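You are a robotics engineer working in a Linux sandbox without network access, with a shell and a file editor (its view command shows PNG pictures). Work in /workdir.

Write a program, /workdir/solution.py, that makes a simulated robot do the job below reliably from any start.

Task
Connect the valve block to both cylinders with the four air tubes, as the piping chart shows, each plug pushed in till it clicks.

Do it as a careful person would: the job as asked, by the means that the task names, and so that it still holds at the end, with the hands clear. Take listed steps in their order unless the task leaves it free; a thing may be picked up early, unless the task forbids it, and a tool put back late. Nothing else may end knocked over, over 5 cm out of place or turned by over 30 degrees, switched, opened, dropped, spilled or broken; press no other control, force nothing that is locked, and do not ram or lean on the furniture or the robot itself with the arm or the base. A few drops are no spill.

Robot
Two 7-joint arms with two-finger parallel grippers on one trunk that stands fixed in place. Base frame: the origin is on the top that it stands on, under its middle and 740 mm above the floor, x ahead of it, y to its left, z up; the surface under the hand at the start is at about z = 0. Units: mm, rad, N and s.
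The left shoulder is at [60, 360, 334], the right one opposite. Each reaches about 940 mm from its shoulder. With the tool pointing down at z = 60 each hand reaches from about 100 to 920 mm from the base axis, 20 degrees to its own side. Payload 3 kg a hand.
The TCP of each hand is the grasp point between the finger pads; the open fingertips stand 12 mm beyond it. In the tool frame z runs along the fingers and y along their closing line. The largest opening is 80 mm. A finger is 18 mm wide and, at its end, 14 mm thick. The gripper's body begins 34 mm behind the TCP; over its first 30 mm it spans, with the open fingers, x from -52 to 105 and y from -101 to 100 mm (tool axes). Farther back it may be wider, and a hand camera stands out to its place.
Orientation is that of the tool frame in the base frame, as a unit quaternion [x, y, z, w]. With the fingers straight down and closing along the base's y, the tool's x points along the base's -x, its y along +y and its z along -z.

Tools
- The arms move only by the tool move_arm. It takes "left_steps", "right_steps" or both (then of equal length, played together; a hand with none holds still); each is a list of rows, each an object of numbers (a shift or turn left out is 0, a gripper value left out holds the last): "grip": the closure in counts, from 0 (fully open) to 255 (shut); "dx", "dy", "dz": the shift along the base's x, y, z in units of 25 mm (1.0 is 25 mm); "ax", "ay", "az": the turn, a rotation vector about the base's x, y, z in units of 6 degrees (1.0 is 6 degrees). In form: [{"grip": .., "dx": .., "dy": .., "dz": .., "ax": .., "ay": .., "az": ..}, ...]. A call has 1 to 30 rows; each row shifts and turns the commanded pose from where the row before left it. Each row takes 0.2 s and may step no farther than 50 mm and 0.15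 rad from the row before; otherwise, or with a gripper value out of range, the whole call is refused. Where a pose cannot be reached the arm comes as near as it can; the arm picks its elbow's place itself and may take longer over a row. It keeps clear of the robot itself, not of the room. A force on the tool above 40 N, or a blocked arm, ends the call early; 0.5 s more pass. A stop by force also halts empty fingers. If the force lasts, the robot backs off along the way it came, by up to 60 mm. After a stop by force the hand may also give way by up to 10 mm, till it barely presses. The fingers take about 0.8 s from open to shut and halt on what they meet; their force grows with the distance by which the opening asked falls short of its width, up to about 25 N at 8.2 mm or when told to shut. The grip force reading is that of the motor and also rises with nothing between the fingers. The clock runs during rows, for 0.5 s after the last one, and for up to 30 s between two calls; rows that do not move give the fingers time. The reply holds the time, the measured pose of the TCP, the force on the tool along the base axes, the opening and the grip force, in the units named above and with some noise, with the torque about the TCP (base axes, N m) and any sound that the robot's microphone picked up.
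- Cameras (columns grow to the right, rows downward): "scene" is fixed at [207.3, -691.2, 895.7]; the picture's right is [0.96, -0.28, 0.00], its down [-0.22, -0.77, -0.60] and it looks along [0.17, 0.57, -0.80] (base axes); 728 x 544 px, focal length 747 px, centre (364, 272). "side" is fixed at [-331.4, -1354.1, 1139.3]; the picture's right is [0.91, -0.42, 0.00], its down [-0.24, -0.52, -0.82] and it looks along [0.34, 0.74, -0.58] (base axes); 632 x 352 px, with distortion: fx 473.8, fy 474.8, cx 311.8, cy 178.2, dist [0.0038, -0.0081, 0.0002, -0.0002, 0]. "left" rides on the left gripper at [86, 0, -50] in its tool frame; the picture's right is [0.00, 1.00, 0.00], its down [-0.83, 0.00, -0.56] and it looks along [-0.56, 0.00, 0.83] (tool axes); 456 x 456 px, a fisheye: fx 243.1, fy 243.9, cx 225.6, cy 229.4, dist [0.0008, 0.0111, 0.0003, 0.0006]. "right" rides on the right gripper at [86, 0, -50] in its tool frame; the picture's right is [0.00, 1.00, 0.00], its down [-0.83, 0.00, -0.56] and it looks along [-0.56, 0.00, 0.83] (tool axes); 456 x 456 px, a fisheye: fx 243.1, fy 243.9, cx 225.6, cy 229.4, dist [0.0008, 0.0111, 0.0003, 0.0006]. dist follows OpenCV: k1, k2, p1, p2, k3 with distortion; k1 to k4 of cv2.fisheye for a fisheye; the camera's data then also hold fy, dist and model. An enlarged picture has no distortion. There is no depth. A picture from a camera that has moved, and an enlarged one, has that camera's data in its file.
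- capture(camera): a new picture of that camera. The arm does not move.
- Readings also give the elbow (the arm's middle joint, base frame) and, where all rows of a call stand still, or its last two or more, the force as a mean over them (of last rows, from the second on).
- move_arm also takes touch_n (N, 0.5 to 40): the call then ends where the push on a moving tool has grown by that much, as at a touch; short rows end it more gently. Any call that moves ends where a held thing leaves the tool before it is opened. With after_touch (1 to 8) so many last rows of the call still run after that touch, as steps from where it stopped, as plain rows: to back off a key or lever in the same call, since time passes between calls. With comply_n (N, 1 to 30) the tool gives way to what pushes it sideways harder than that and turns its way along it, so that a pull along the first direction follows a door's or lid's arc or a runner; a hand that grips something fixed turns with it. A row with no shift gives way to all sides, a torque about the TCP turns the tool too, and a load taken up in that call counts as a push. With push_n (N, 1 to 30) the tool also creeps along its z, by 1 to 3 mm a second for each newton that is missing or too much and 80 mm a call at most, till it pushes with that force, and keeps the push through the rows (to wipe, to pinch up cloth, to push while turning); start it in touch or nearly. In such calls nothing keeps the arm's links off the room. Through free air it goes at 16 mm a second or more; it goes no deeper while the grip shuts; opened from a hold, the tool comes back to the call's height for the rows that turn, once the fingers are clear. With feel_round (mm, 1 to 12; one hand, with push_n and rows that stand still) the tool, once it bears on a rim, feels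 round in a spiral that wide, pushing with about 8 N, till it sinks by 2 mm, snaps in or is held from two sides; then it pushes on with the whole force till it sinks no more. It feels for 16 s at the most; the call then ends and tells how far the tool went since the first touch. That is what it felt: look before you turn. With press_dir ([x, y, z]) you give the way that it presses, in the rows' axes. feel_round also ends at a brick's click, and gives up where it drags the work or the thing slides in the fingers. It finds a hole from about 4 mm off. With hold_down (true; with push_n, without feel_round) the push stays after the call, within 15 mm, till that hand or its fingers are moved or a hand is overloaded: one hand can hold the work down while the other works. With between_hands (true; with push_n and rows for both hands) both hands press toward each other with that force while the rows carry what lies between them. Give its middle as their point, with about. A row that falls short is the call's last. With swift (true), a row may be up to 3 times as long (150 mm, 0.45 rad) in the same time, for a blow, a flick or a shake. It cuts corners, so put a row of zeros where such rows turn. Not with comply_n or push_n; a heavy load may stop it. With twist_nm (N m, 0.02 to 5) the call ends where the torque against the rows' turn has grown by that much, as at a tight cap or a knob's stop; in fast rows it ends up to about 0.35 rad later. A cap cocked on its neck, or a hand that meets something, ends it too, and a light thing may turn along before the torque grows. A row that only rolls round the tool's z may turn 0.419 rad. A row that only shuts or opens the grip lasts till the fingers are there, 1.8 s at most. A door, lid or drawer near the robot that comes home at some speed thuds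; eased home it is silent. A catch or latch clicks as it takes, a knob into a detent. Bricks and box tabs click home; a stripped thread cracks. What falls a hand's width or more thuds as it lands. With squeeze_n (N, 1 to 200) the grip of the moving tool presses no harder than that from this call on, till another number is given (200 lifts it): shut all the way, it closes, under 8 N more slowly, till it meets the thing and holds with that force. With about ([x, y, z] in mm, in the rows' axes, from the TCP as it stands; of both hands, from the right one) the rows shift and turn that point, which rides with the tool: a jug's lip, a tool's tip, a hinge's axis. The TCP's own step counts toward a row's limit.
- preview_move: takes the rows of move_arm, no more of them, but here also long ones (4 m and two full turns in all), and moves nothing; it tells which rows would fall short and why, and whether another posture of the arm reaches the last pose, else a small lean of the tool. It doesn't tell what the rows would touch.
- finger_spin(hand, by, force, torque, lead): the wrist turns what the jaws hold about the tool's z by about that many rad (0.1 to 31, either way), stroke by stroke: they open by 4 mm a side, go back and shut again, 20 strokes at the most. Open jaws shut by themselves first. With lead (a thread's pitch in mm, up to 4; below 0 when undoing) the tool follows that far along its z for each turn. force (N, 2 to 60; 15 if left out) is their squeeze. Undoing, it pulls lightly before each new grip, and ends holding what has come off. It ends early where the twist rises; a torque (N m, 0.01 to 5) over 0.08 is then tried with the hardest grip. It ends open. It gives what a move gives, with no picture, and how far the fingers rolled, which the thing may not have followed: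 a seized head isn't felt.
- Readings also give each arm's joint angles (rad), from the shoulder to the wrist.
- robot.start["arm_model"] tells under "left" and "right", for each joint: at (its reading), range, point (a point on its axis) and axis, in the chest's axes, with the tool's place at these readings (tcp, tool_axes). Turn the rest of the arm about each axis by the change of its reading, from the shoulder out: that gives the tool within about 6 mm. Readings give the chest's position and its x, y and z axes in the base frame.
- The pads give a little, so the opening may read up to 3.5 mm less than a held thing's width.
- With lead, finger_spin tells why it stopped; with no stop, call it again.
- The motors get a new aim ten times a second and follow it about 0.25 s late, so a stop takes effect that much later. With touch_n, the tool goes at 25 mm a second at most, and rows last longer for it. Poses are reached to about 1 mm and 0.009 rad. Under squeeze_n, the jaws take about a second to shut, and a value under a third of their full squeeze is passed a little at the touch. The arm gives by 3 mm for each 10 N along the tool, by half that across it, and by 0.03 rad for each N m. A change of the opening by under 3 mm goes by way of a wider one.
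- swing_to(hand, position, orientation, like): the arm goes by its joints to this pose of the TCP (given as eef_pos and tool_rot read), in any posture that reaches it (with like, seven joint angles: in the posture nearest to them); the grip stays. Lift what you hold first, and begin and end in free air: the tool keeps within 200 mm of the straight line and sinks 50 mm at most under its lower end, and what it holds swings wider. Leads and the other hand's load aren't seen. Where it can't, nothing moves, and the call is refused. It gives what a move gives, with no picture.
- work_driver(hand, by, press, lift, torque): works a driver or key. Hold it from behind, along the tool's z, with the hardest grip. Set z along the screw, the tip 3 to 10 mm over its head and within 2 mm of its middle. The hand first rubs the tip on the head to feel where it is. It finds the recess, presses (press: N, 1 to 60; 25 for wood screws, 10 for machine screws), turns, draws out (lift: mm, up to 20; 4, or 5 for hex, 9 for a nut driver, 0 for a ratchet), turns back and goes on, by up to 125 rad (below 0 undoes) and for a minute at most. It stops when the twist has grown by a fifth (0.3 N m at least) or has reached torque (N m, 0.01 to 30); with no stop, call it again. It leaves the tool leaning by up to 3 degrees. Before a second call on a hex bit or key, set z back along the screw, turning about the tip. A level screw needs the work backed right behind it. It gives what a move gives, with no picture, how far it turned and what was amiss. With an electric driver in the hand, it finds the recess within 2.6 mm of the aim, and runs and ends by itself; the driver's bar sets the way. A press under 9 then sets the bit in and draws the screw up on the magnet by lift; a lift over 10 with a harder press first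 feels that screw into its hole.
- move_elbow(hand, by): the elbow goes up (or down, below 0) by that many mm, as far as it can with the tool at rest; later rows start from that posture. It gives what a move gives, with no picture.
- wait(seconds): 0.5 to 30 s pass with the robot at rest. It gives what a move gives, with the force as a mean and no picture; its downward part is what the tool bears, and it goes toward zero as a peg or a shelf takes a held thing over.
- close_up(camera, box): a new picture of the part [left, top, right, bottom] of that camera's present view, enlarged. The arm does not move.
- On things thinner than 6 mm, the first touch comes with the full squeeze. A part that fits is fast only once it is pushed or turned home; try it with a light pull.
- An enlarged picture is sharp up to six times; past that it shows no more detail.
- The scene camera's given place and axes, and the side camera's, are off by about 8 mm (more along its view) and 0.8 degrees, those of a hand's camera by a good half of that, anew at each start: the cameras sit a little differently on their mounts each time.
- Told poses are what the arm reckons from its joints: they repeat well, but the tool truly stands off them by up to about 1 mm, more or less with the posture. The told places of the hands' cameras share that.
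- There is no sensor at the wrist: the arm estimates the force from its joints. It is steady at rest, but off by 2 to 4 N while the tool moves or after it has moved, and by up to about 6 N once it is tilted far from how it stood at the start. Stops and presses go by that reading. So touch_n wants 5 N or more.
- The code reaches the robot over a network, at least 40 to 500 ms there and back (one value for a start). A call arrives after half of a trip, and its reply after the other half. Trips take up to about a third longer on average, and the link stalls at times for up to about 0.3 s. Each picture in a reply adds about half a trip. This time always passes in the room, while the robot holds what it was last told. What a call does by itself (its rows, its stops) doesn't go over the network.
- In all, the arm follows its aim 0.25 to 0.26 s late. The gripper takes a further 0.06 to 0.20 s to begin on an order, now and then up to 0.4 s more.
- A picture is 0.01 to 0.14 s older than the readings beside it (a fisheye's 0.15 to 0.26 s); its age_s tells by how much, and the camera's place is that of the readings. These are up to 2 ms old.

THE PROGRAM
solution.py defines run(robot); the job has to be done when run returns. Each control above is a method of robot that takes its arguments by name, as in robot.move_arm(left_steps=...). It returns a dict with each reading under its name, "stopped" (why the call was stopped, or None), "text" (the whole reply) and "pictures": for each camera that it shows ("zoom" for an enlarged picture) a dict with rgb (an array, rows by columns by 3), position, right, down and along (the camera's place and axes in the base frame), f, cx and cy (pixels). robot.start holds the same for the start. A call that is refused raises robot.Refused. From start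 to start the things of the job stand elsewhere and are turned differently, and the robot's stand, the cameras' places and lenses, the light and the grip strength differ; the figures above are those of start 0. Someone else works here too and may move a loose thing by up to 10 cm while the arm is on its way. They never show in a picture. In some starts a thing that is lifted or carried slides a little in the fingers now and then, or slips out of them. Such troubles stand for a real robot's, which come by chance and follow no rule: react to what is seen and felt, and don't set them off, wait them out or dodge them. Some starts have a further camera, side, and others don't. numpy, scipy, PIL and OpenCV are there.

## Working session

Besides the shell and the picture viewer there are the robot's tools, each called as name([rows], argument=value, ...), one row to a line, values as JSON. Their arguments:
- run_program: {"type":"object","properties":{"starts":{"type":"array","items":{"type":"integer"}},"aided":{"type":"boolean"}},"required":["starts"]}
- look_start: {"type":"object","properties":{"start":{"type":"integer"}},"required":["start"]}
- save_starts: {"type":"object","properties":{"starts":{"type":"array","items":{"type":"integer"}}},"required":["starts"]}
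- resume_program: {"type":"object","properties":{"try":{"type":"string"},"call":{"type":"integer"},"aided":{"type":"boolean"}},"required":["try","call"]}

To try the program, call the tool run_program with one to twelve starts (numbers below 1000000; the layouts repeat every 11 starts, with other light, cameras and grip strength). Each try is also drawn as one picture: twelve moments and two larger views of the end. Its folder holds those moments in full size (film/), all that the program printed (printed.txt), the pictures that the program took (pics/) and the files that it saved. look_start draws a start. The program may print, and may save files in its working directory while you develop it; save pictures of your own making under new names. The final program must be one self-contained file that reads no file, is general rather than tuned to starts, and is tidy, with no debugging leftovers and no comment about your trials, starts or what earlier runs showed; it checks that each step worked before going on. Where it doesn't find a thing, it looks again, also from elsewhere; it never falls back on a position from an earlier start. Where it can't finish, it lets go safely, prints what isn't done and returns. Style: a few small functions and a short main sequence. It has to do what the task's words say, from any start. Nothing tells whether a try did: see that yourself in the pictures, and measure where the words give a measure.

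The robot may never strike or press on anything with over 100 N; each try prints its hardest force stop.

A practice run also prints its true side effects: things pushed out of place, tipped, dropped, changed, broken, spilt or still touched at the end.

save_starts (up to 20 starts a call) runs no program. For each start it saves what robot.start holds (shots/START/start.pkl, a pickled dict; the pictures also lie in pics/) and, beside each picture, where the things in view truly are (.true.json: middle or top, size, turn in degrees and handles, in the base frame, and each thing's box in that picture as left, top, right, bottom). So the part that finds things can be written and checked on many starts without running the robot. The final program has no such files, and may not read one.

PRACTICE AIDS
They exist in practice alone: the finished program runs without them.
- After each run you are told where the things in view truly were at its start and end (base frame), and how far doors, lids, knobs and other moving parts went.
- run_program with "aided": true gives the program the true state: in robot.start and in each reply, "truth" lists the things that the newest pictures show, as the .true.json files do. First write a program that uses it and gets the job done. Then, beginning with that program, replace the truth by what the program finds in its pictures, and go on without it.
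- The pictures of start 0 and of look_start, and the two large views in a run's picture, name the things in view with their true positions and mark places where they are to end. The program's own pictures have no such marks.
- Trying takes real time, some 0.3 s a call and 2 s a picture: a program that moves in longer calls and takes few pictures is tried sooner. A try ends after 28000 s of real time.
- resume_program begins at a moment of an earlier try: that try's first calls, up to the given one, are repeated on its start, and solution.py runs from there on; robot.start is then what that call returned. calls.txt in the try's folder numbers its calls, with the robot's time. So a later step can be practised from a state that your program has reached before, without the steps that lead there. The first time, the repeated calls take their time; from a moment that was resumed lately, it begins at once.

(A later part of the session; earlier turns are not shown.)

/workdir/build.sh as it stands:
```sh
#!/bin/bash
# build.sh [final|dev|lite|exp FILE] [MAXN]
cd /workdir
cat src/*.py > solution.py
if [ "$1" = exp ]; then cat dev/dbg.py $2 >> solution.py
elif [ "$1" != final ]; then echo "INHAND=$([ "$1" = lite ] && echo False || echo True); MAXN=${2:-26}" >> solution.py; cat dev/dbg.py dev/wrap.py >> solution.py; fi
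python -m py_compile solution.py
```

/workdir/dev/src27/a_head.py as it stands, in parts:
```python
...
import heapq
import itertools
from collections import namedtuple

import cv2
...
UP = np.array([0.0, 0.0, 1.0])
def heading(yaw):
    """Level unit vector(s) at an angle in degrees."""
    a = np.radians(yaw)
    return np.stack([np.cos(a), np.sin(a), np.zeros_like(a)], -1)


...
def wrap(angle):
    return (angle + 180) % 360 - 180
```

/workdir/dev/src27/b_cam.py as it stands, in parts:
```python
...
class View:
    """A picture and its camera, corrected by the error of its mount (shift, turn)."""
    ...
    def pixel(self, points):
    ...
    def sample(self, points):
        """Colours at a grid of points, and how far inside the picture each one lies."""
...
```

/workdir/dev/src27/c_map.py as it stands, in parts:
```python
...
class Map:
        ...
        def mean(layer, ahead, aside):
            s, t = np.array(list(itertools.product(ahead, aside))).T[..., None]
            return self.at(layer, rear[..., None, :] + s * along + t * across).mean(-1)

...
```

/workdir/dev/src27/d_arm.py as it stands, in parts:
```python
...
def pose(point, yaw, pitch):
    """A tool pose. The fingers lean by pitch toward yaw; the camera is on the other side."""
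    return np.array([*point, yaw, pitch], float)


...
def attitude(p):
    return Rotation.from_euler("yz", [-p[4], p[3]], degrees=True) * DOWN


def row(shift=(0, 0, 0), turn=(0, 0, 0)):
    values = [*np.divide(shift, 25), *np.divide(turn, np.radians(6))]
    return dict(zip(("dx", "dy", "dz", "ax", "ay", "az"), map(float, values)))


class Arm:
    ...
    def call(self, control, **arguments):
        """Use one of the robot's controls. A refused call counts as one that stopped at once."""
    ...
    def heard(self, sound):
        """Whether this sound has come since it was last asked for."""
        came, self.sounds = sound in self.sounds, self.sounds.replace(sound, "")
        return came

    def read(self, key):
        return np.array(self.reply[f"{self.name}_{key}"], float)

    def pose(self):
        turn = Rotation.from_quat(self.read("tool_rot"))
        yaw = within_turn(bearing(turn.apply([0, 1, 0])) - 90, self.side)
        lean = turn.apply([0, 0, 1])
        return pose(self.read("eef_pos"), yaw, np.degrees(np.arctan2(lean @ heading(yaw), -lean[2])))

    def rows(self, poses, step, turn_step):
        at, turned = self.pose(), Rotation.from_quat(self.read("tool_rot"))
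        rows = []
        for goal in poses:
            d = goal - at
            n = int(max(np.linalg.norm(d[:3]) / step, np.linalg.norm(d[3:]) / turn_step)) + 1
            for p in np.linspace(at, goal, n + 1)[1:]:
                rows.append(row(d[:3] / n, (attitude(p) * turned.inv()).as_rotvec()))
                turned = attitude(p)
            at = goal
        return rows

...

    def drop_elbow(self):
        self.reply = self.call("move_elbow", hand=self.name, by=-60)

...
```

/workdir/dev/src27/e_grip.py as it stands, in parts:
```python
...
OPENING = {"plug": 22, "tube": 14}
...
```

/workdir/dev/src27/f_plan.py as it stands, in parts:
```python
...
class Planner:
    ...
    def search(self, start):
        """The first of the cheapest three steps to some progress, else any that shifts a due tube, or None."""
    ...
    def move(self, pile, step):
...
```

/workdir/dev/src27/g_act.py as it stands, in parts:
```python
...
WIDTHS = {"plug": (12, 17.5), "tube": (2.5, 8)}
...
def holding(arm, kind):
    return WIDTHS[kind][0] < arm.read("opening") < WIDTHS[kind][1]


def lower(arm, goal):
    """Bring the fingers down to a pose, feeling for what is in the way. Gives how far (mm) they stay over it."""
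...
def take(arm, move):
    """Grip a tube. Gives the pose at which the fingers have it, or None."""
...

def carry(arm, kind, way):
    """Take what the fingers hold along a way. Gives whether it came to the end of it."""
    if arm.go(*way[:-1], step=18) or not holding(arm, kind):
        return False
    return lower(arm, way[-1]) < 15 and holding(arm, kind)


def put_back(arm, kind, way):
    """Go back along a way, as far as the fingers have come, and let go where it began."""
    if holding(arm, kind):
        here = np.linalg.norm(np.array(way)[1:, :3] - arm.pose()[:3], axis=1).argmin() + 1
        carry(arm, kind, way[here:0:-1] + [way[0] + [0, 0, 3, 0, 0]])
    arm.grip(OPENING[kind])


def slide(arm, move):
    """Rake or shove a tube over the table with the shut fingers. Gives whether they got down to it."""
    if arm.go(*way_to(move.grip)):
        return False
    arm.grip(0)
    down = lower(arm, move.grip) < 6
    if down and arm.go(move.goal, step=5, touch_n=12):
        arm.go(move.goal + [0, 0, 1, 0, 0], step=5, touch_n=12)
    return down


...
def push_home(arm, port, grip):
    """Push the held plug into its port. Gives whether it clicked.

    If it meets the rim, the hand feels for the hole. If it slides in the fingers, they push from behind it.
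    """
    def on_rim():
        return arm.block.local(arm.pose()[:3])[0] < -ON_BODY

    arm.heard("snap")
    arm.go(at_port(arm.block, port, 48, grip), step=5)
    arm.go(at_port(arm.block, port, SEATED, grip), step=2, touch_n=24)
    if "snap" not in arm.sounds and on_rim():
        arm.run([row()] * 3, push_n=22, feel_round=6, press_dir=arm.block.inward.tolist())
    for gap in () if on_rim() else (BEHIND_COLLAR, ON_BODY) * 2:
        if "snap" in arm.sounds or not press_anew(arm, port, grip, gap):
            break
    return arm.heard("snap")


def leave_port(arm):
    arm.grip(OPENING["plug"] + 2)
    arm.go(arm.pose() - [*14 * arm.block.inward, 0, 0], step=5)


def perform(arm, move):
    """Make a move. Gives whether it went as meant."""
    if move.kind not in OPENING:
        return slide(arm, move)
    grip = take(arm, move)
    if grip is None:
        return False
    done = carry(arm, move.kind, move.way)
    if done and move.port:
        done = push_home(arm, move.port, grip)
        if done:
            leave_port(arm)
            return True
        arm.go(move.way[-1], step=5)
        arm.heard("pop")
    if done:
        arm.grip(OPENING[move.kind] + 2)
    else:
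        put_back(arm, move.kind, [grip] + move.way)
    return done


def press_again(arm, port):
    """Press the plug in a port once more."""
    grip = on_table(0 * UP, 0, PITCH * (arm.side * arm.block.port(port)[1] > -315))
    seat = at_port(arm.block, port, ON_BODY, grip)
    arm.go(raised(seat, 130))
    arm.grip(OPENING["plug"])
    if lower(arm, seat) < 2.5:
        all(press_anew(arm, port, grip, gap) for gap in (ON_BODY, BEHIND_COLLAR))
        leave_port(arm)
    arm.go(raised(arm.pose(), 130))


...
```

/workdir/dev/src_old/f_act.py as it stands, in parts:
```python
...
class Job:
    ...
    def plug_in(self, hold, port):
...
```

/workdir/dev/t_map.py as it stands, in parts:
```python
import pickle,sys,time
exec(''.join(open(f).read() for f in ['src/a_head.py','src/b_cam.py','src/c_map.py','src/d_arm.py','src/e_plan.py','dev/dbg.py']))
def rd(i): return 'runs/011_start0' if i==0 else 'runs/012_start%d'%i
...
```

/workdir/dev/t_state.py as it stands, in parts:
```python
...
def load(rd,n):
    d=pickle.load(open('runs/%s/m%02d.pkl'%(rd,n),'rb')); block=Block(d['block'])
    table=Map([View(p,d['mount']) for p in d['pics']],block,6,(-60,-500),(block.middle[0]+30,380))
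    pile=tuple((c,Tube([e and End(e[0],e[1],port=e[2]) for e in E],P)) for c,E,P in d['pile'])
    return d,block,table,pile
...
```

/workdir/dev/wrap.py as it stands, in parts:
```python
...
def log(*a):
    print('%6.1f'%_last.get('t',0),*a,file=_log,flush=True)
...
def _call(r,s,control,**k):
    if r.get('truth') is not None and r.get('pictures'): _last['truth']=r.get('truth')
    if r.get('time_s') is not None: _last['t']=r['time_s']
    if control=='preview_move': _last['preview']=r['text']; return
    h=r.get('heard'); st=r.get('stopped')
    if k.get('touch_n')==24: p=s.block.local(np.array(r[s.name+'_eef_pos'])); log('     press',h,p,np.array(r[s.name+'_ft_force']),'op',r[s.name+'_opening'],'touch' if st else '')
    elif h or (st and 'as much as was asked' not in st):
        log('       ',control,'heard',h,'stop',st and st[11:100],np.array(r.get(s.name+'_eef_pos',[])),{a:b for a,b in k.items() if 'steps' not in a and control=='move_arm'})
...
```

```bash
cd /workdir; grep -n -i chart dev/e11.py; ls runs/012_start1 | head -30; awk '$2>=225 && $2<=262' runs/027_start41/calls.txt | cut -c1-260 | head -20; head -3 runs/027_start41/calls.txt | cut -c1-200
```

```text
11:    tubes=sum((find_tubes(table,a.block,c,[]) for c in CHART),[])
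calls.txt
film
film.png
l_c0.pkl
l_c0.png
l_c1.pkl
l_c1.png
l_c2.pkl
l_c2.png
l_c3.pkl
l_c3.png
l_f.pkl
l_f.png
l_top.pkl
l_top.png
l_truth.pkl
l_z0.pkl
l_z0.png
l_z1.pkl
l_z1.png
l_z2.pkl
l_z2.png
pics
printed.txt
r_c0.pkl
r_c0.png
r_c1.pkl
r_c1.png
r_c2.pkl
r_c2.png
95 226.9 s move_arm
96 233.8 s move_arm
97 238.3 s move_arm
98 239.3 s move_arm
99 241.7 s move_arm
100 248.5 s move_arm
101 251.4 s move_arm
102 252.4 s move_arm
103 258.4 s move_arm
104 259.8 s move_arm
105 261.9 s move_arm
1 3.5 s move_arm
2 6.4 s move_arm
3 10.0 s move_arm
```

```bash
cd /workdir; ls v | tr '\n' ' ' | cut -c1-1500; echo; ls runs | cut -d_ -f1 | uniq -c | tr '\n' ' '; echo; for d in runs/00[1-9]_*; do echo $d $(ls $d | grep -v "calls\|film\|printed" | head -8 | tr '\n' ' '); done | cut -c1-160
```

```text
Ea_0.png Ea_1.png Ea_10.png Ea_3.png Ea_4.png Ea_7.png Eb_0.png Eb_10.png Ec_0.png Ec_1.png Ec_10.png Ec_3.png Ec_4.png Ec_7.png Ed_0.png Ed_1.png Ed_10.png Ed_2.png Ed_3.png Ed_4.png Ed_5.png Ed_6.png Ed_7.png Ed_8.png Ed_9.png En_11.png En_12.png En_13.png En_14.png En_15.png En_16.png En_17.png En_18.png En_19.png En_20.png En_21.png En_22.png En_23.png En_24.png En_25.png En_26.png En_27.png En_28.png En_29.png En_30.png En_31.png En_32.png Eo_11.png Eo_12.png Eo_13.png Eo_14.png Eo_15.png Eo_16.png Eo_17.png Eo_18.png Eo_19.png Eo_20.png Eo_21.png Eo_22.png Eo_23.png Eo_24.png Ep_13.png Ep_14.png Eq_15.png Eq_16.png Eq_17.png Eq_18.png Eq_19.png Eq_20.png Eq_21.png Eq_22.png Eq_23.png Eq_24.png Eq_25.png Eq_26.png Eq_27.png Eq_28.png Eq_29.png Eq_30.png Eq_31.png Eq_32.png L0.png L1.png L10.png L2.png L3.png L4.png L5.png L6.png L7.png L8.png L9.png P0.png P1.png P2.png P3.png P4.png P5.png a.png allL.png b.png ep_b.txt ep_c.txt ep_d.txt ep_n.txt ep_o.txt ep_p.txt ep_q.txt l.png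 lay0.pkl lay1.pkl lay10.pkl lay2.pkl lay3.pkl lay4.pkl lay5.pkl lay6.pkl lay7.pkl lay8.pkl lay9.pkl m.png o.png p0.txt p1.txt sc0.png sc1.png sc2.png tmp.png 

      1 002       1 003       1 004       1 005       1 006       1 007       1 008       1 009       1 010       1 011      10 012       7 013       1 014       3 015       1 016      12 017       2 018       1 019       3 020       4 021       3 022       4 023       4 024       4 025       8 026      11 027 
runs/002_start1 pics
runs/003_start7 a1.pkl a1.png a2.pkl a2.png a3.pkl a3.png a3z.pkl a3z.png
runs/004_start7 p1.pkl p1.png p2.pkl p2.png p3.pkl p3.png p4.pkl p4.png
runs/005_start7 g1.pkl g1.png g2.pkl g2.png g3.pkl g3.png g4.pkl g4.png
runs/006_start7 g1.pkl g1.png g2.pkl g2.png g3.pkl g3.png g4.pkl g4.png
runs/007_start7 i1.pkl i1.png i2.pkl i2.png pics solution.py
runs/008_start7 pics solution.py
runs/009_start7 g.pkl g.png pics pre98.pkl pre98.png solution.py t1.pkl t1.png
```

```bash
cd /workdir; ls runs/002_start1/pics pics shots/1 shots/1/pics 2>/dev/null | head -50; ls runs/027_start33/pics | head -5; ls runs/027_start33/pics | wc -l; ls runs/027_start33/film; du -sh runs
```

```text
pics:

runs/002_start1/pics:
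000_left.json
000_left.png
000_right.json
000_right.png
000_scene.json
000_scene.png
000_side.json
000_side.png

shots/1:
pics
start.pkl

shots/1/pics:
000_left.json
000_left.png
000_left.true.json
000_right.json
000_right.png
000_right.true.json
000_scene.json
000_scene.png
000_scene.true.json
000_side.json
000_side.png
000_side.true.json
000_left.json
000_left.png
000_right.json
000_right.png
000_scene.json
180
00_0s.png
01_23s.png
02_71s.png
03_99s.png
04_154s.png
05_210s.png
06_315s.png
07_395s.png
08_556s.png
09_686s.png
10_895s.png
11_985s.png
3.0G	runs
```

save_starts(starts=[987654,555555,123456,700001,31337,250250])

```text
shots/987654: start.pkl, pics/000_scene.true.json, pics/000_right.true.json, pics/000_left.true.json, pics/000_side.true.json
shots/555555: start.pkl, pics/000_scene.true.json, pics/000_right.true.json, pics/000_left.true.json, pics/000_side.true.json
shots/123456: start.pkl, pics/000_scene.true.json, pics/000_right.true.json, pics/000_left.true.json, pics/000_side.true.json
shots/700001: start.pkl, pics/000_scene.true.json, pics/000_right.true.json, pics/000_left.true.json, pics/000_side.true.json
shots/31337: start.pkl, pics/000_scene.true.json, pics/000_right.true.json, pics/000_left.true.json, pics/000_side.true.json
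shots/250250: start.pkl, pics/000_scene.true.json, pics/000_right.true.json, pics/000_left.true.json, pics/000_side.true.json
```

```bash
cd /workdir; python -c "
import json
for c in ('scene','left','right'):
    d=json.load(open('shots/1/pics/000_%s.true.json'%c)); 
    print(c,[t for t in (d if isinstance(d,list) else d.get('things',[])) if 'chart' in t['name']])
"; df -h /workdir | tail -1
```

```text
scene [{'name': 'piping chart', 'centre': [547.0, 3.0, 133.0], 'size': [420.0, 193.0, 265.0], 'yaw': -91.0, 'tilt': 0, 'foot_top_z': [0.0, 265.0], 'box': [0, 151, 180, 532]}]
left [{'name': 'piping chart', 'centre': [547.0, 3.0, 133.0], 'size': [420.0, 193.0, 265.0], 'yaw': -91.0, 'tilt': 0, 'foot_top_z': [0.0, 265.0], 'box': [-54, 76, 310, 301]}]
right [{'name': 'piping chart', 'centre': [547.0, 3.0, 133.0], 'size': [420.0, 193.0, 265.0], 'yaw': -91.0, 'tilt': 0, 'foot_top_z': [0.0, 265.0], 'box': [300, 88, 506, 286]}]
/dev/vda        252G  4.6G   77G   6% /
```

```bash
cd /workdir; cat > dev/t_chart.py <<'EOF'
import json,glob,pickle,sys
exec(''.join(open(f).read() for f in sorted(glob.glob('src/[ab]*.py'))))
ims=[]
for s in sys.argv[1:]:
    st=pickle.load(open('shots/%s/start.pkl'%s,'rb'))
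    T=[t for c in ('scene','left','right') for t in json.load(open('shots/%s/pics/000_%s.true.json'%(s,c))) if 'chart' in t['name']]
    t=T[0]; c=np.array(t['centre']); r=heading(t['yaw']); f=heading(t['yaw']+90)
    u,v=np.meshgrid(np.arange(-230,230,1.0),np.arange(170,-170,-1.0))
    P=c+u[...,None]*r+v[...,None]*(0.55*f+0.835*UP)
    best=None
    for name,p in st['pictures'].items():
        V=View(p); rgb,ins=V.sample(P); uv=V.pixel(P[[50,50,-50,-50],[50,-50,-50,50]]).astype(np.float32)
        a=cv2.contourArea(uv)*(ins>0).mean()**3
        if best is None or a>best[0]: best=a,rgb,name
    im=np.ascontiguousarray(np.clip(best[1]*230/np.percentile(best[1],90),0,255).astype(np.uint8)[...,::-1]); cv2.putText(im,'%s L%d %s'%(s,int(s)%11,best[2]),(4,16),0,0.6,(0,0,255),2); ims.append(im)
while len(ims)%4: ims.append(0*ims[0])
cv2.imwrite('v/charts.png',np.vstack([np.hstack(ims[i:i+4]) for i in range(0,len(ims),4)]))
EOF
python dev/t_chart.py 0 1 2 3 4 5 6 7 8 9 10 987654 555555 123456 700001 31337
```

```text
Traceback (most recent call last):
  File "/workdir/dev/t_chart.py", line 6, in <module>
    T=[t for c in ('scene','left','right') for t in json.load(open('shots/%s/pics/000_%s.true.json'%(s,c))) if 'chart' in t['name']]
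                                                                                                                          ~^^^^^^^^
TypeError: string indices must be integers, not 'str'
```

View /workdir/v/charts.png

```text
The path /workdir/v/charts.png does not exist. Please provide a valid path.
```

```bash
cd /workdir; sed -i "s/000_%s.true.json'%(s,c))) if/000_%s.true.json'%(s,c)))['things'] if/" dev/t_chart.py; python dev/t_chart.py 0 1 2 3 4 5 6 7 8 9 10 987654 555555 123456 700001 31337
```

```text
Traceback (most recent call last):
  File "/workdir/dev/t_chart.py", line 7, in <module>
    t=T[0]; c=np.array(t['centre']); r=heading(t['yaw']); f=heading(t['yaw']+90)
      ~^^^
IndexError: list index out of range
```

View /workdir/v/charts.png

```text
The path /workdir/v/charts.png does not exist. Please provide a valid path.
```

```bash
cd /workdir; sed -i "s/    t=T\[0\]; c=/    t=T[0] if T else dict(centre=[535,-90,133],yaw=-90); c=/" dev/t_chart.py; python dev/t_chart.py 0 1 2 3 4 5 6 7 8 9 10 987654 555555 123456 700001 31337
```

```text
(no output)
```

View /workdir/v/charts.png

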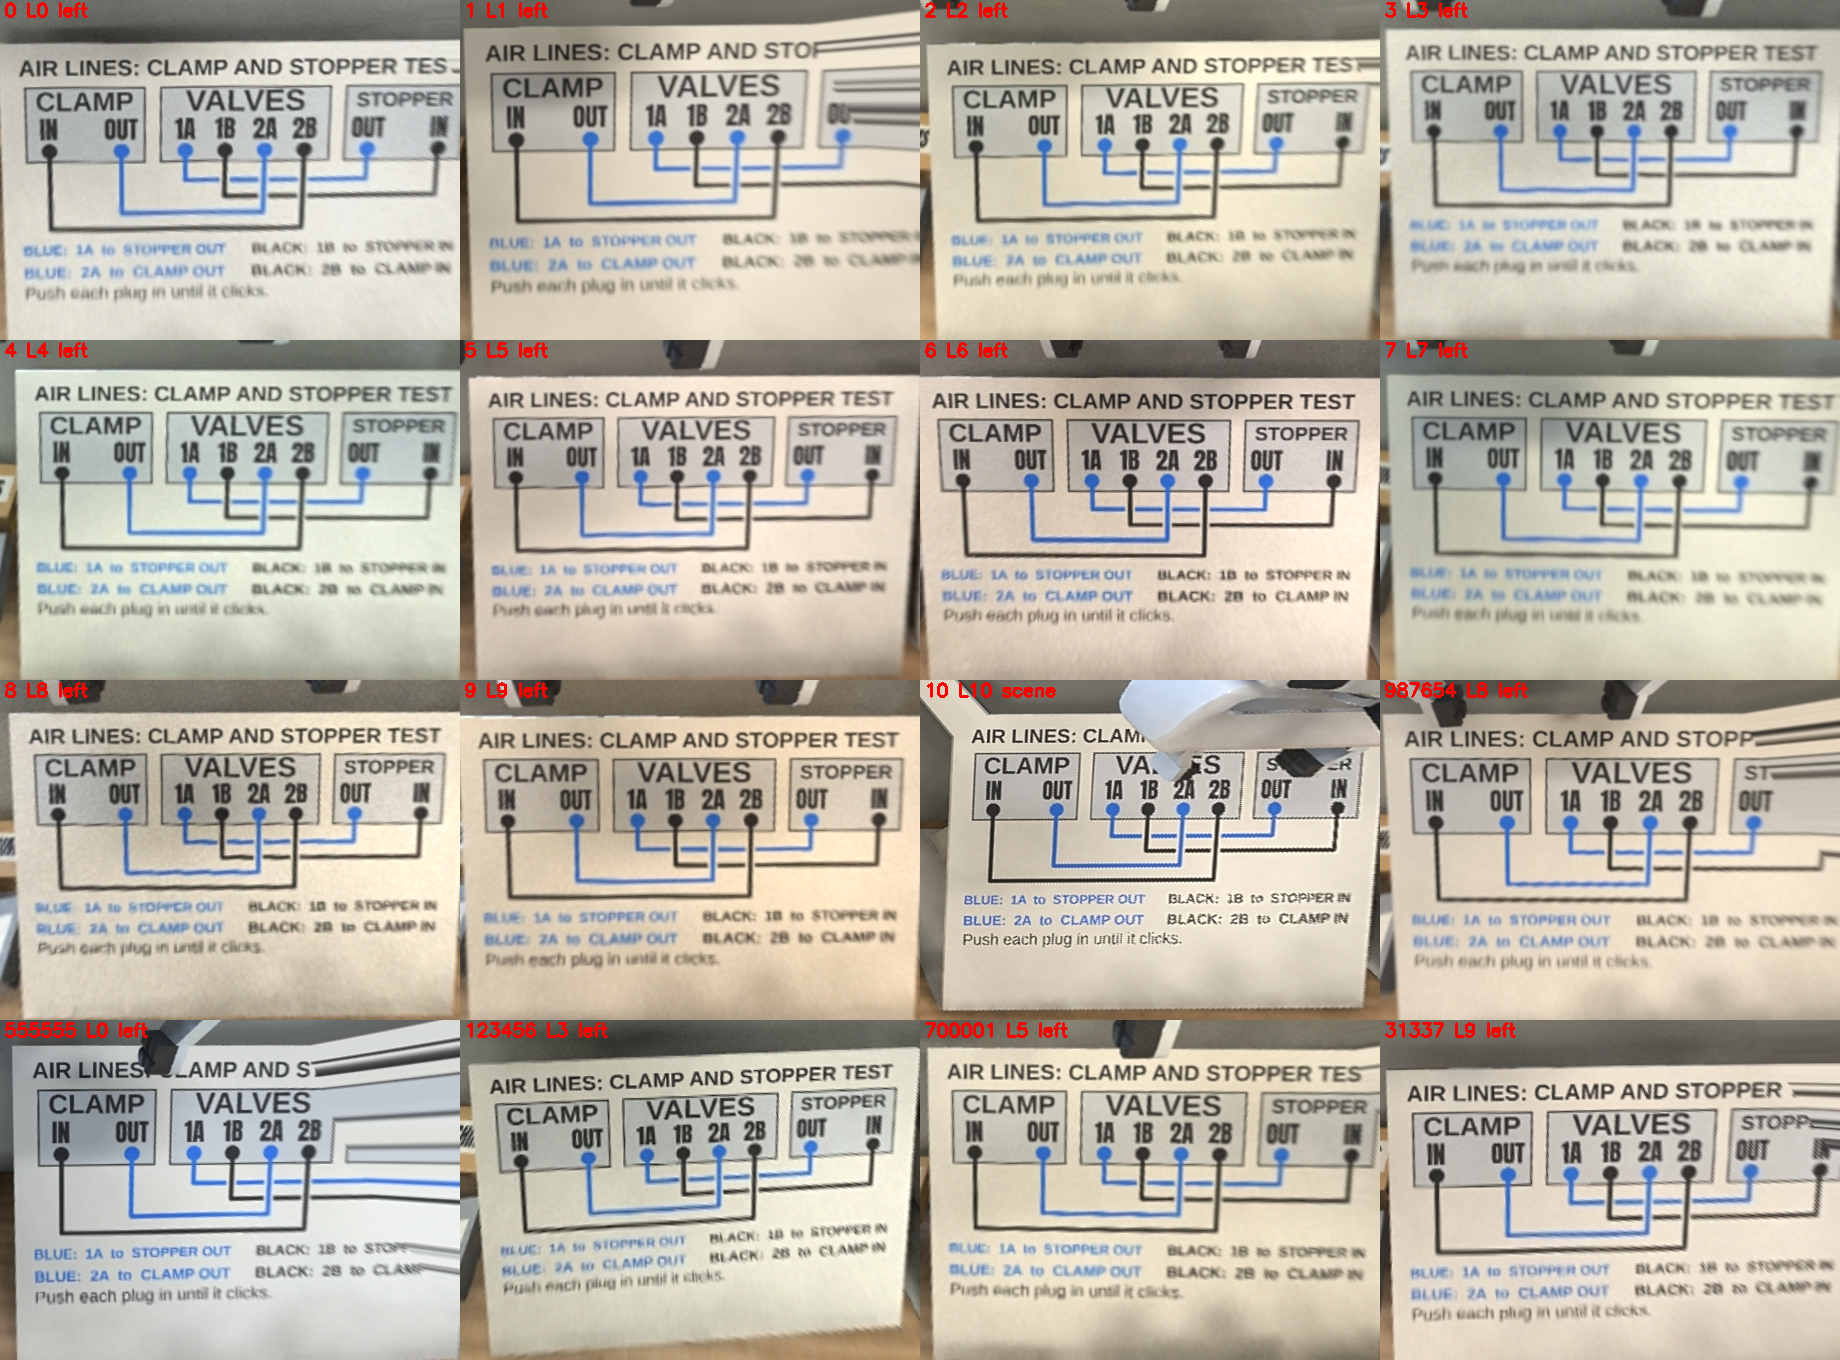

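```bash
cd /workdir; cat > dev/e19.py <<'EOF'
np.set_printoptions(precision=1,suppress=True)
def run(robot):
    a=Arm(robot,-1); print(robot.start['text'][:900]); print(list(robot.start)); print(a.pose())
    def go(p,**k):
        r=a.go(np.array(p,float),**k); print('\nGO',p,'->',a.pose(),r,'\n',[l for l in a.reply['text'].split('\n') if not l.startswith(('left','chest'))and 'joint ang' not in l][:12], [x for x in a.reply if x not in robot.start])
    go([65.9,147.8,17.3,96.9,0],step=5,touch_n=8)
    a.run([row()]*2); print('still',a.pose(),a.reply['text'][:300])
    a.run([row((10,0,30))]*2+[row()]); print('up 60 fwd 20',a.pose(),a.reply['text'][:300])
    a.run([row((10,0,30))]*2+[row()]); print('up 60 fwd 20',a.pose(),a.reply['text'][:300])
EOF
./build.sh exp dev/e19.py
```

```text
(no output)
```

resume_program(try="runs/027_start41", call=98)

```text
start 41: the program ran to its end; ended at 246 s after 4 calls; force stops 0; side effects: air tube is still touched; picture: runs/029_start41/film.png
truly, at the start (base frame, mm): blue air tube middle [83.0, 39.0, 4.0]; blue tube plug middle [89.0, 246.0, 7.0], turned -89.0 degrees; blue tube plug middle [70.0, -167.0, 7.0], turned -72.0 degrees; black air tube middle [131.0, -58.0, 4.0]; black tube plug middle [119.0, 149.0, 7.0], turned -84.0 degrees; black tube plug middle [135.0, -265.0, 7.0], turned -67.0 degrees; blue air tube middle [295.0, -142.0, 4.0]; blue tube plug middle [283.0, 64.0, 7.0], turned -84.0 degrees; blue tube plug middle [299.0, -349.0, 7.0], turned -67.0 degrees; black air tube middle [254.0, 33.0, 4.0]; black tube plug middle [238.0, 240.0, 7.0], turned -83.0 degrees; black tube plug middle [262.0, -174.0, 7.0], turned -66.0 degrees; piping chart middle [531.0, 24.0, 133.0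], turned -94.0 degrees; leaflet middle [529.0, -445.0, 133.0], turned -90.0 degrees; fuse carton middle [500.0, 310.0, 23.0], turned -85.0 degrees; shim carton middle [595.0, 315.0, 23.0], turned -93.0 degrees
truly, at the end (base frame, mm): blue air tube middle [83.0, 39.0, 4.0]; blue tube plug middle [89.0, 246.0, 7.0], turned -89.0 degrees; blue tube plug middle [70.0, -167.0, 7.0], turned -72.0 degrees; black air tube middle [131.0, -58.0, 4.0]; black tube plug middle [119.0, 149.0, 7.0], turned -83.0 degrees; black tube plug middle [135.0, -265.0, 7.0], turned -80.0 degrees; blue air tube middle [135.0, 31.0, 136.0]; blue tube plug middle [119.0, 217.0, 200.0], turned -173.0 degrees; blue tube plug middle [144.0, -132.0, 14.0], turned -5.0 degrees; black air tube middle [145.0, -10.0, 7.0]; black tube plug middle [135.0, 197.0, 7.0], turned 4.0 degrees; black tube plug middle [162.0, -216.0, 7.0], turned -177.0 degrees; piping chart middle [531.0, 24.0, 133.0], turned -94.0 degrees; tie carton middle [390.0, 450.0, 23.0], turned -88.0 degrees; fuse carton middle [500.0, 310.0, 23.0], turned -85.0 degrees
ght_joint angles: [-1.091, -0.314, 2.627, 2.368, 0.314, 0.525, -0.408]
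right_elbow: [19.0, -194.0, 612.0]
right hand out of reach, approached as far as the arm can: row 1 (row 1: the arm would meet the robot's body; short by 25.0 mm and 0.0 rad)
right joints allow a turn about the tool's z of: [0.0, -3.316]
chest position: [-0.3, 0.1, 334.1]
chest axes: [[1.0, 0.0, 0.0], [0.0, 1.0, 0.0], [0.0, 0.0, 1.0]]
['stopped', 'text', 'time_s', 'left_eef_pos', 'left_tool_rot', 'left_ft_force', 'left_torque', 'left_opening', 'left_grip_force', 'left_joint angles', 'left_elbow', 'right_eef_pos', 'right_tool_rot', 'right_ft_force', 'right_torque', 'right_opening', 'right_grip_force', 'right_joint angles', 'right_elbow', 'right hand out of reach, approached as far as the arm can', "right joints allow a turn about the tool's z of", 'chest position', 'chest axes', 'pictures', 'arm_model']
[ 92.4 144.1 110.2  96.8  -0.3]

GO [65.9, 147.8, 17.3, 96.9, 0] -> [ 87.1 144.6  91.9  96.8   0.1] None 
 ['time_s: 241.7', 'right_eef_pos: [87.1, 144.6, 91.9]', 'right_tool_rot: [0.748, -0.664, 0.001, -0.002]', 'right_ft_force: [-0.5, -0.4, 0.2]', 'right_torque: [0.05, -0.09, 0.06]', 'right_opening: 5.2', 'right_grip_force: 22.1', 'right_elbow: [35.1, -183.0, 606.9]', "right hand out of reach, approached as far as the arm can: row 5 (row 5: the arm would meet the robot's body; short by 5.0 mm and 0.0 rad)", "right joints allow a turn about the tool's z of: [0.0, -3.316]"] []
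still [ 87.1 144.6  92.1  96.8   0.1] time_s: 242.9
left_eef_pos: [380.3, 378.9, 600.5]
left_tool_rot: [0.0, 1.0, 0.0, 0.0]
left_ft_force: [-0.1, -0.6, -0.7]
left_mean force: [-0.02, -0.69, -0.68]
left_torque: [0.1, -0.01, -0.02]
left_opening: 16.2
left_grip_force: 0.1
left_joint angles: [0.857, -0.787, -0.475, 1.948, -0.351, 1.902, 0.3
up 60 fwd 20 [107.5 144.6 152.1  96.8   0.1] time_s: 244.3
left_eef_pos: [380.3, 378.8, 600.5]
left_tool_rot: [0.0, 1.0, 0.0, 0.0]
left_ft_force: [0.0, -0.3, -0.7]
left_torque: [0.04, -0.01, -0.08]
left_opening: 16.2
left_grip_force: 0.0
left_joint angles: [0.857, -0.787, -0.475, 1.948, -0.351, 1.902, 0.389]
left_elbow: [-24.0, 514.9, 608.9]
r
up 60 fwd 20 [127.9 144.6 212.1  96.8  -0.1] time_s: 245.8
left_eef_pos: [380.3, 378.9, 600.5]
left_tool_rot: [0.0, 1.0, 0.0, 0.0]
left_ft_force: [-0.5, -0.1, -0.5]
left_torque: [0.05, -0.06, -0.06]
left_opening: 16.2
left_grip_force: 0.0
left_joint angles: [0.857, -0.787, -0.475, 1.948, -0.351, 1.902, 0.389]
left_elbow: [-24.0, 514.9, 608.9]
```

```bash
cd /workdir; cat > dev/e19.py <<'EOF'
np.set_printoptions(precision=1,suppress=True)
def run(robot):
    a=Arm(robot,-1)
    def go(p,**k):
        r=a.go(np.array(p,float),**k); print('GO',p,'->',a.pose(),r,[a.reply[x] for x in a.reply if 'reach' in x],a.read('elbow'),a.read('joint angles'))
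    G=[65.9,147.8,17.3,96.9,0]
    go(G,step=5,touch_n=8)
    for k in range(3):
        a.drop_elbow(); print('elbow',a.read('elbow'),a.reply['stopped'],[l for l in a.reply['text'].split('\n') if 'elbow' in l and '_elbow' not in l])
        go(G,step=5,touch_n=8)
        if a.pose()[2]<25: break
    go([105.9,147.8,17.3,96.9,0],step=5,touch_n=8)
EOF
./build.sh exp dev/e19.py
```

```text
(no output)
```

resume_program(try="runs/027_start41", call=98)

```text
start 41: the program ran to its end; ended at 252 s after 8 calls; force stops 0; side effects: air tube a is still touched; air tube is still touched; picture: runs/030_start41/film.png
truly, at the start (base frame, mm): blue air tube middle [83.0, 39.0, 4.0]; blue tube plug middle [89.0, 246.0, 7.0], turned -89.0 degrees; blue tube plug middle [70.0, -167.0, 7.0], turned -72.0 degrees; black air tube middle [131.0, -58.0, 4.0]; black tube plug middle [119.0, 149.0, 7.0], turned -84.0 degrees; black tube plug middle [135.0, -265.0, 7.0], turned -67.0 degrees; blue air tube middle [295.0, -142.0, 4.0]; blue tube plug middle [283.0, 64.0, 7.0], turned -84.0 degrees; blue tube plug middle [299.0, -349.0, 7.0], turned -67.0 degrees; black air tube middle [254.0, 33.0, 4.0]; black tube plug middle [238.0, 240.0, 7.0], turned -83.0 degrees; black tube plug middle [262.0, -174.0, 7.0], turned -66.0 degrees; piping chart middle [531.0, 24.0, 133.0], turned -94.0 degrees; leaflet middle [529.0, -445.0, 133.0], turned -90.0 degrees; fuse carton middle [500.0, 310.0, 23.0], turned -85.0 degrees; shim carton middle [595.0, 315.0, 23.0], turned -93.0 degrees
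truly, at the end (base frame, mm): blue air tube middle [83.0, 39.0, 4.0]; blue tube plug middle [89.0, 246.0, 7.0], turned -159.0 degrees; blue tube plug middle [70.0, -167.0, 7.0], turned -75.0 degrees; black air tube middle [131.0, -58.0, 4.0]; black tube plug middle [119.0, 149.0, 7.0], turned -131.0 degrees; black tube plug middle [135.0, -265.0, 7.0], turned -83.0 degrees; blue air tube middle [120.0, 14.0, 12.0]; blue tube plug middle [101.0, 220.0, 9.0], turned 31.0 degrees; blue tube plug middle [146.0, -191.0, 8.0], turned 179.0 degrees; black air tube middle [145.0, -10.0, 7.0]; black tube plug middle [135.0, 197.0, 7.0], turned 4.0 degrees; black tube plug middle [163.0, -216.0, 7.0], turned -177.0 degrees; tie carton middle [390.0, 450.0, 23.0], turned -88.0 degrees; fuse carton middle [500.0, 310.0, 23.0], turned -85.0 degrees; piping chart middle [531.0, 24.0, 133.0], turned -94.0 degrees
GO [65.9, 147.8, 17.3, 96.9, 0] -> [ 87.1 144.6  91.9  96.8   0.1] None ["row 5 (row 5: the arm would meet the robot's body; short by 5.0 mm and 0.0 rad)"] [  35.1 -183.   606.9] [-1.3 -0.3  2.8  2.4  0.2  0.5 -0.3]
elbow [  35.1 -183.   606.9] None []
GO [65.9, 147.8, 17.3, 96.9, 0] -> [ 87.1 144.6  92.   96.8   0.1] None ["row 1 (row 1: the arm would meet the robot's body; short by 5.0 mm and 0.0 rad)"] [  35.1 -183.   606.9] [-1.3 -0.3  2.8  2.4  0.2  0.5 -0.3]
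elbow [  35.1 -183.   606.9] None []
GO [65.9, 147.8, 17.3, 96.9, 0] -> [ 87.1 144.6  92.   96.8   0.1] None ["row 1 (row 1: the arm would meet the robot's body; short by 5.0 mm and 0.0 rad)"] [  35.1 -183.   606.9] [-1.3 -0.3  2.8  2.4  0.2  0.5 -0.3]
elbow [  35.1 -183.   606.9] None []
GO [65.9, 147.8, 17.3, 96.9, 0] -> [ 87.1 144.6  92.   96.8   0.1] None ["row 1 (row 1: the arm would meet the robot's body; short by 5.0 mm and 0.0 rad)"] [  35.1 -183.   606.9] [-1.3 -0.3  2.8  2.4  0.2  0.5 -0.3]
GO [105.9, 147.8, 17.3, 96.9, 0] -> [104.6 147.8  26.8  96.8   0.1] stopped in row 16 (right hand): the force on the tool changed by as much as was asked; the commanded pose now lies on the row's line, as far along as the tool got [] [  -3.9 -134.9  562. ] [-1.1 -0.6  2.7  2.3  0.6  0.4 -0.7]
```

```bash
cd /workdir; python - <<'EOF'
s=open('src/d_arm.py').read()
a=s.index('    def rows(self'); b=s.index('    def drop_elbow')
s=s[:a]+'''    def legs(self, poses, step, turn_step):
        """For each of these poses, the rows that lead to it from the one before."""
        at, turned = self.pose(), Rotation.from_quat(self.read("tool_rot"))
        legs = []
        for goal in poses:
            d = goal - at
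            n = int(max(np.linalg.norm(d[:3]) / step, np.linalg.norm(d[3:]) / turn_step)) + 1
            turns = [turned] + [attitude(p) for p in np.linspace(at, goal, n + 1)[1:]]
            legs.append([row(d[:3] / n, (b * a.inv()).as_rotvec()) for a, b in zip(turns, turns[1:])])
            at, turned = goal, turns[-1]
        return legs

    def play(self, rows, **options):
        self.reply = self.call("move_arm", **{self.name + "_steps": rows}, **options)

    def go(self, *poses, step=40, **options):
        """Move through poses, as near to each as the arm can. Gives the reason for an early stop, or None."""
        legs = self.legs(poses, step, min(8, 2 + step / 5))
        rows = sum(legs, []) + [row()]
        for played in range(0, len(rows), 30):
            self.play(rows[played:played + 30], **options)
            short = re.search(r"out of reach.*?row (\\d+)", self.reply["text"])
            if self.reply["stopped"]:
                return self.reply["stopped"]
            if short:
                later = poses[np.searchsorted(np.cumsum([*map(len, legs)]), played + int(short[1])) + 1:]
                return self.go(*later, step=step, **options) if later else None
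        return None

    def grip(self, opening):
        self.play([{"grip": int(round(255 * (1 - opening / 80)))}])
        return float(self.read("opening"))

    def can_reach(self, *poses):
        choices = (sum(self.legs(poses, step, step / 3), []) for step in (60, 90, 135, 200, 2000))
        rows = next(rows for rows in choices if len(rows) <= 30)
        return "every row is in reach" in self.call("preview_move", **{self.name + "_steps": rows})["text"]

'''+s[b:]
open('src/d_arm.py','w').write(s)
s=open('src/a_head.py').read()
s=s.replace('import itertools\n','import itertools\nimport re\n'); open('src/a_head.py','w').write(s)
s=open('src/g_act.py').read()
s=s.replace('arm.run([row()] * 3,','arm.play([row()] * 3,')
a=s.index('def carry(arm'); b=s.index('def slide(arm')
s=s[:a]+'''def carry(arm, kind, way):
    """Take what the fingers hold along a way, up to its last pose but one. Gives whether they still have it."""
    return not arm.go(*way[:-1], step=18) and holding(arm, kind)


def lay_down(arm, kind, place):
    """Let go at a place on the table or, if the arm doesn't get down there, farther out."""
    down = any(lower(arm, place + [ahead, 0, 0, 0, 0]) < 15 for ahead in (0, 40, 80))
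    arm.grip(OPENING[kind] + 2)
    return down


def put_back(arm, kind, way):
    """Go back along a way, as far as the fingers have come, and let go where it began."""
    here = np.linalg.norm(np.array(way)[1:, :3] - arm.pose()[:3], axis=1).argmin() + 1
    if arm.read("opening") > WIDTHS["tube"][0]:
        arm.go(*way[here:0:-1], step=18)
        lay_down(arm, kind, way[0] + [0, 0, 3, 0, 0])


'''+s[b:]
a=s.index('def perform(arm'); b=s.index('def press_again(')
s=s[:a]+'''def plug_in(arm, move, grip):
    """Bring the held plug down before its port and push it in. Gives whether it clicked."""
    clicked = lower(arm, move.way[-1]) < 4 and holding(arm, "plug") and push_home(arm, move.port, grip)
    if clicked:
        leave_port(arm)
    else:
        arm.go(move.way[-1], step=5, touch_n=20)
        arm.heard("pop")
    return clicked


def perform(arm, move):
    """Make a move. Gives whether it went as meant."""
    if move.kind not in OPENING:
        return slide(arm, move)
    grip = take(arm, move)
    if grip is None:
        return False
    if carry(arm, move.kind, move.way):
        if not move.port:
            return lay_down(arm, move.kind, move.way[-1])
        if plug_in(arm, move, grip):
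            return True
    put_back(arm, move.kind, [grip] + move.way)
    return False


'''+s[b:]
open('src/g_act.py','w').write(s)
s=open('dev/wrap.py').read()
s=s.replace("    h=r.get('heard');","    sh=[v for a,v in r.items() if 'out of reach' in a and control=='move_arm']\n    if sh: log('        fell short',np.array(r[s.name+'_eef_pos']),sh[0][:90])\n    h=r.get('heard');")
open('dev/wrap.py','w').write(s)
EOF
grep -n "arm.run\|\.rows(" src/*.py dev/wrap.py; sed -n '/^def plug_in/,/^def press_again/p' src/g_act.py >/dev/null; grep -h "lower short" runs/02[567]_*/log.txt | awk '{print $4}' | sort -n | tr '\n' ' '; grep -h "lower short" runs/02[4567]_*/log.txt | grep " 5[0-9]\.[0-9] " | head; tail -3 v/ep_q.txt
```

```text
2.5 2.5 2.7 3.5 3.6 3.6 3.6 4.0 4.2 4.3 4.3 4.4 4.6 4.7 4.8 5.0 6.1 7.6 12.4 70.1 q 32 L10 ok 27 rrkrSFSFvvvkvvkvkvvkkrkSFSF 142s cpu 20
q 33 L0 ok 17 rkrkrSFxxxrSFSFSF 101s cpu 10
q 34 L1 FAIL 35 rkrrSFxxvrrrrrvvkvkvkvkvvkvvkvkkvkvv 241s cpu 49
```

```bash
cd /workdir; sed -i 's/clicked = lower(arm, move.way\[-1\]) < 4 and/clicked = lower(arm, move.way[-1]) < 15 and/' src/g_act.py; ./build.sh lite 40; python dev/episode.py q "" 34:15; python dev/episode.py q "" 34:16 | tail -9
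```

```text
blue [(30, -108, -120), (250, 191, 49)] astray
black [(75, 172, 94), (99, -199, -87)] 
black ['STOPPER IN', '1B'] 
blue [(147, -173, -80), (100, 196, 95)] 
1.4 0 shove 8 [200. 142.  16.   2. -38.] own 0.0 all 0.0 m 78 [[30, -108], [298, 193]] 0
1.5 0 rake 8 [216. 142.  16. 180. -38.] own 0.0 all 0.0 m 30 [[30, -108], [203, 191]] 0
1.6 0 rake 5 [232. 161.  16. 180. -38.] own 0.1 all 0.1 m 16 [[30, -108], [202, 191]] 0
1.7 0 rake 11 [200. 124.  16. 180. -38.] own 0.0 all 0.0 m 25 [[30, -108], [208, 191]] 0
1.7 0 shove 11 [184. 124.  16.   2. -38.] own 0.0 all 0.0 m 78 [[30, -108], [294, 193]] 0
1.9 0 shove 14 [168. 106.  16.   2. -38.] own 0.0 all 0.0 m 80 [[30, -108], [288, 192]] 0
1.9 0 rake 3 [242. 173.  16. 180. -38.] own 0.3 all 0.3 m 7 [[30, -108], [191, 191]] 0
2.2 1 plug 0 [ 100. -211.   16.  -87.   20.] own 0.0 all 0.1 m 24 [[80, -196], [80, 176]] 0
2.2 1 tube 2 [  99. -183.   16.  -87.   20.] own 0.0 all 0.1 m 35 [[100, -196], [80, 175]] 0
2.2 3 shove 8 [ 99. 132.  16.   2. -38.] own 0.0 all 0.1 m 19 [[147, -173], [195, 200]] -2
2.5 3 shove 11 [101. 107.  16.   2. -38.] own 0.0 all 0.1 m 42 [[147, -173], [189, 199]] -2
2.5 1 tube 2 [  99. -183.   16.  -87.   20.] own 0.0 all 0.1 m 35 [[60, -196], [195, 151]] -2
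best (np.float64(1.4469565217391303), 0, np.str_('shove'))
1.6 0 rake 1 [291. 163.  16. 180. -38.] own 0.0 all 0.0 m 35 [[32, -103], [176, 169]] 0
1.7 0 rake 11 [227. 108.  16. 180. -38.] own 0.0 all 0.0 m 39 [[32, -103], [240, 169]] 0
1.7 0 shove 11 [211. 108.  16.   2. -38.] own 0.0 all 0.0 m 109 [[32, -103], [330, 171]] 0
1.7 3 shove 11 [105. 108.  16.   2. -38.] own 0.0 all 0.1 m 43 [[148, -173], [187, 199]] -2
1.9 0 shove 14 [192.  92.  16.   2. -38.] own 0.0 all 0.0 m 107 [[32, -103], [323, 171]] 0
2.1 1 plug 0 [ 100. -210.   16.  -89.   20.] own 0.0 all 0.2 m 25 [[80, -196], [80, 176]] 0
2.1 1 shove 8 [ 74. 108.  16.   2. -38.] own 0.0 all 0.0 m 32 [[195, 177], [100, -199]] -3
2.2 0 rake 14 [208.  92.  16. 180. -38.] own 0.1 all 0.1 m 15 [[32, -103], [247, 169]] 0
best (np.float64(1.2999999999999998), 0, np.str_('rake'))
```

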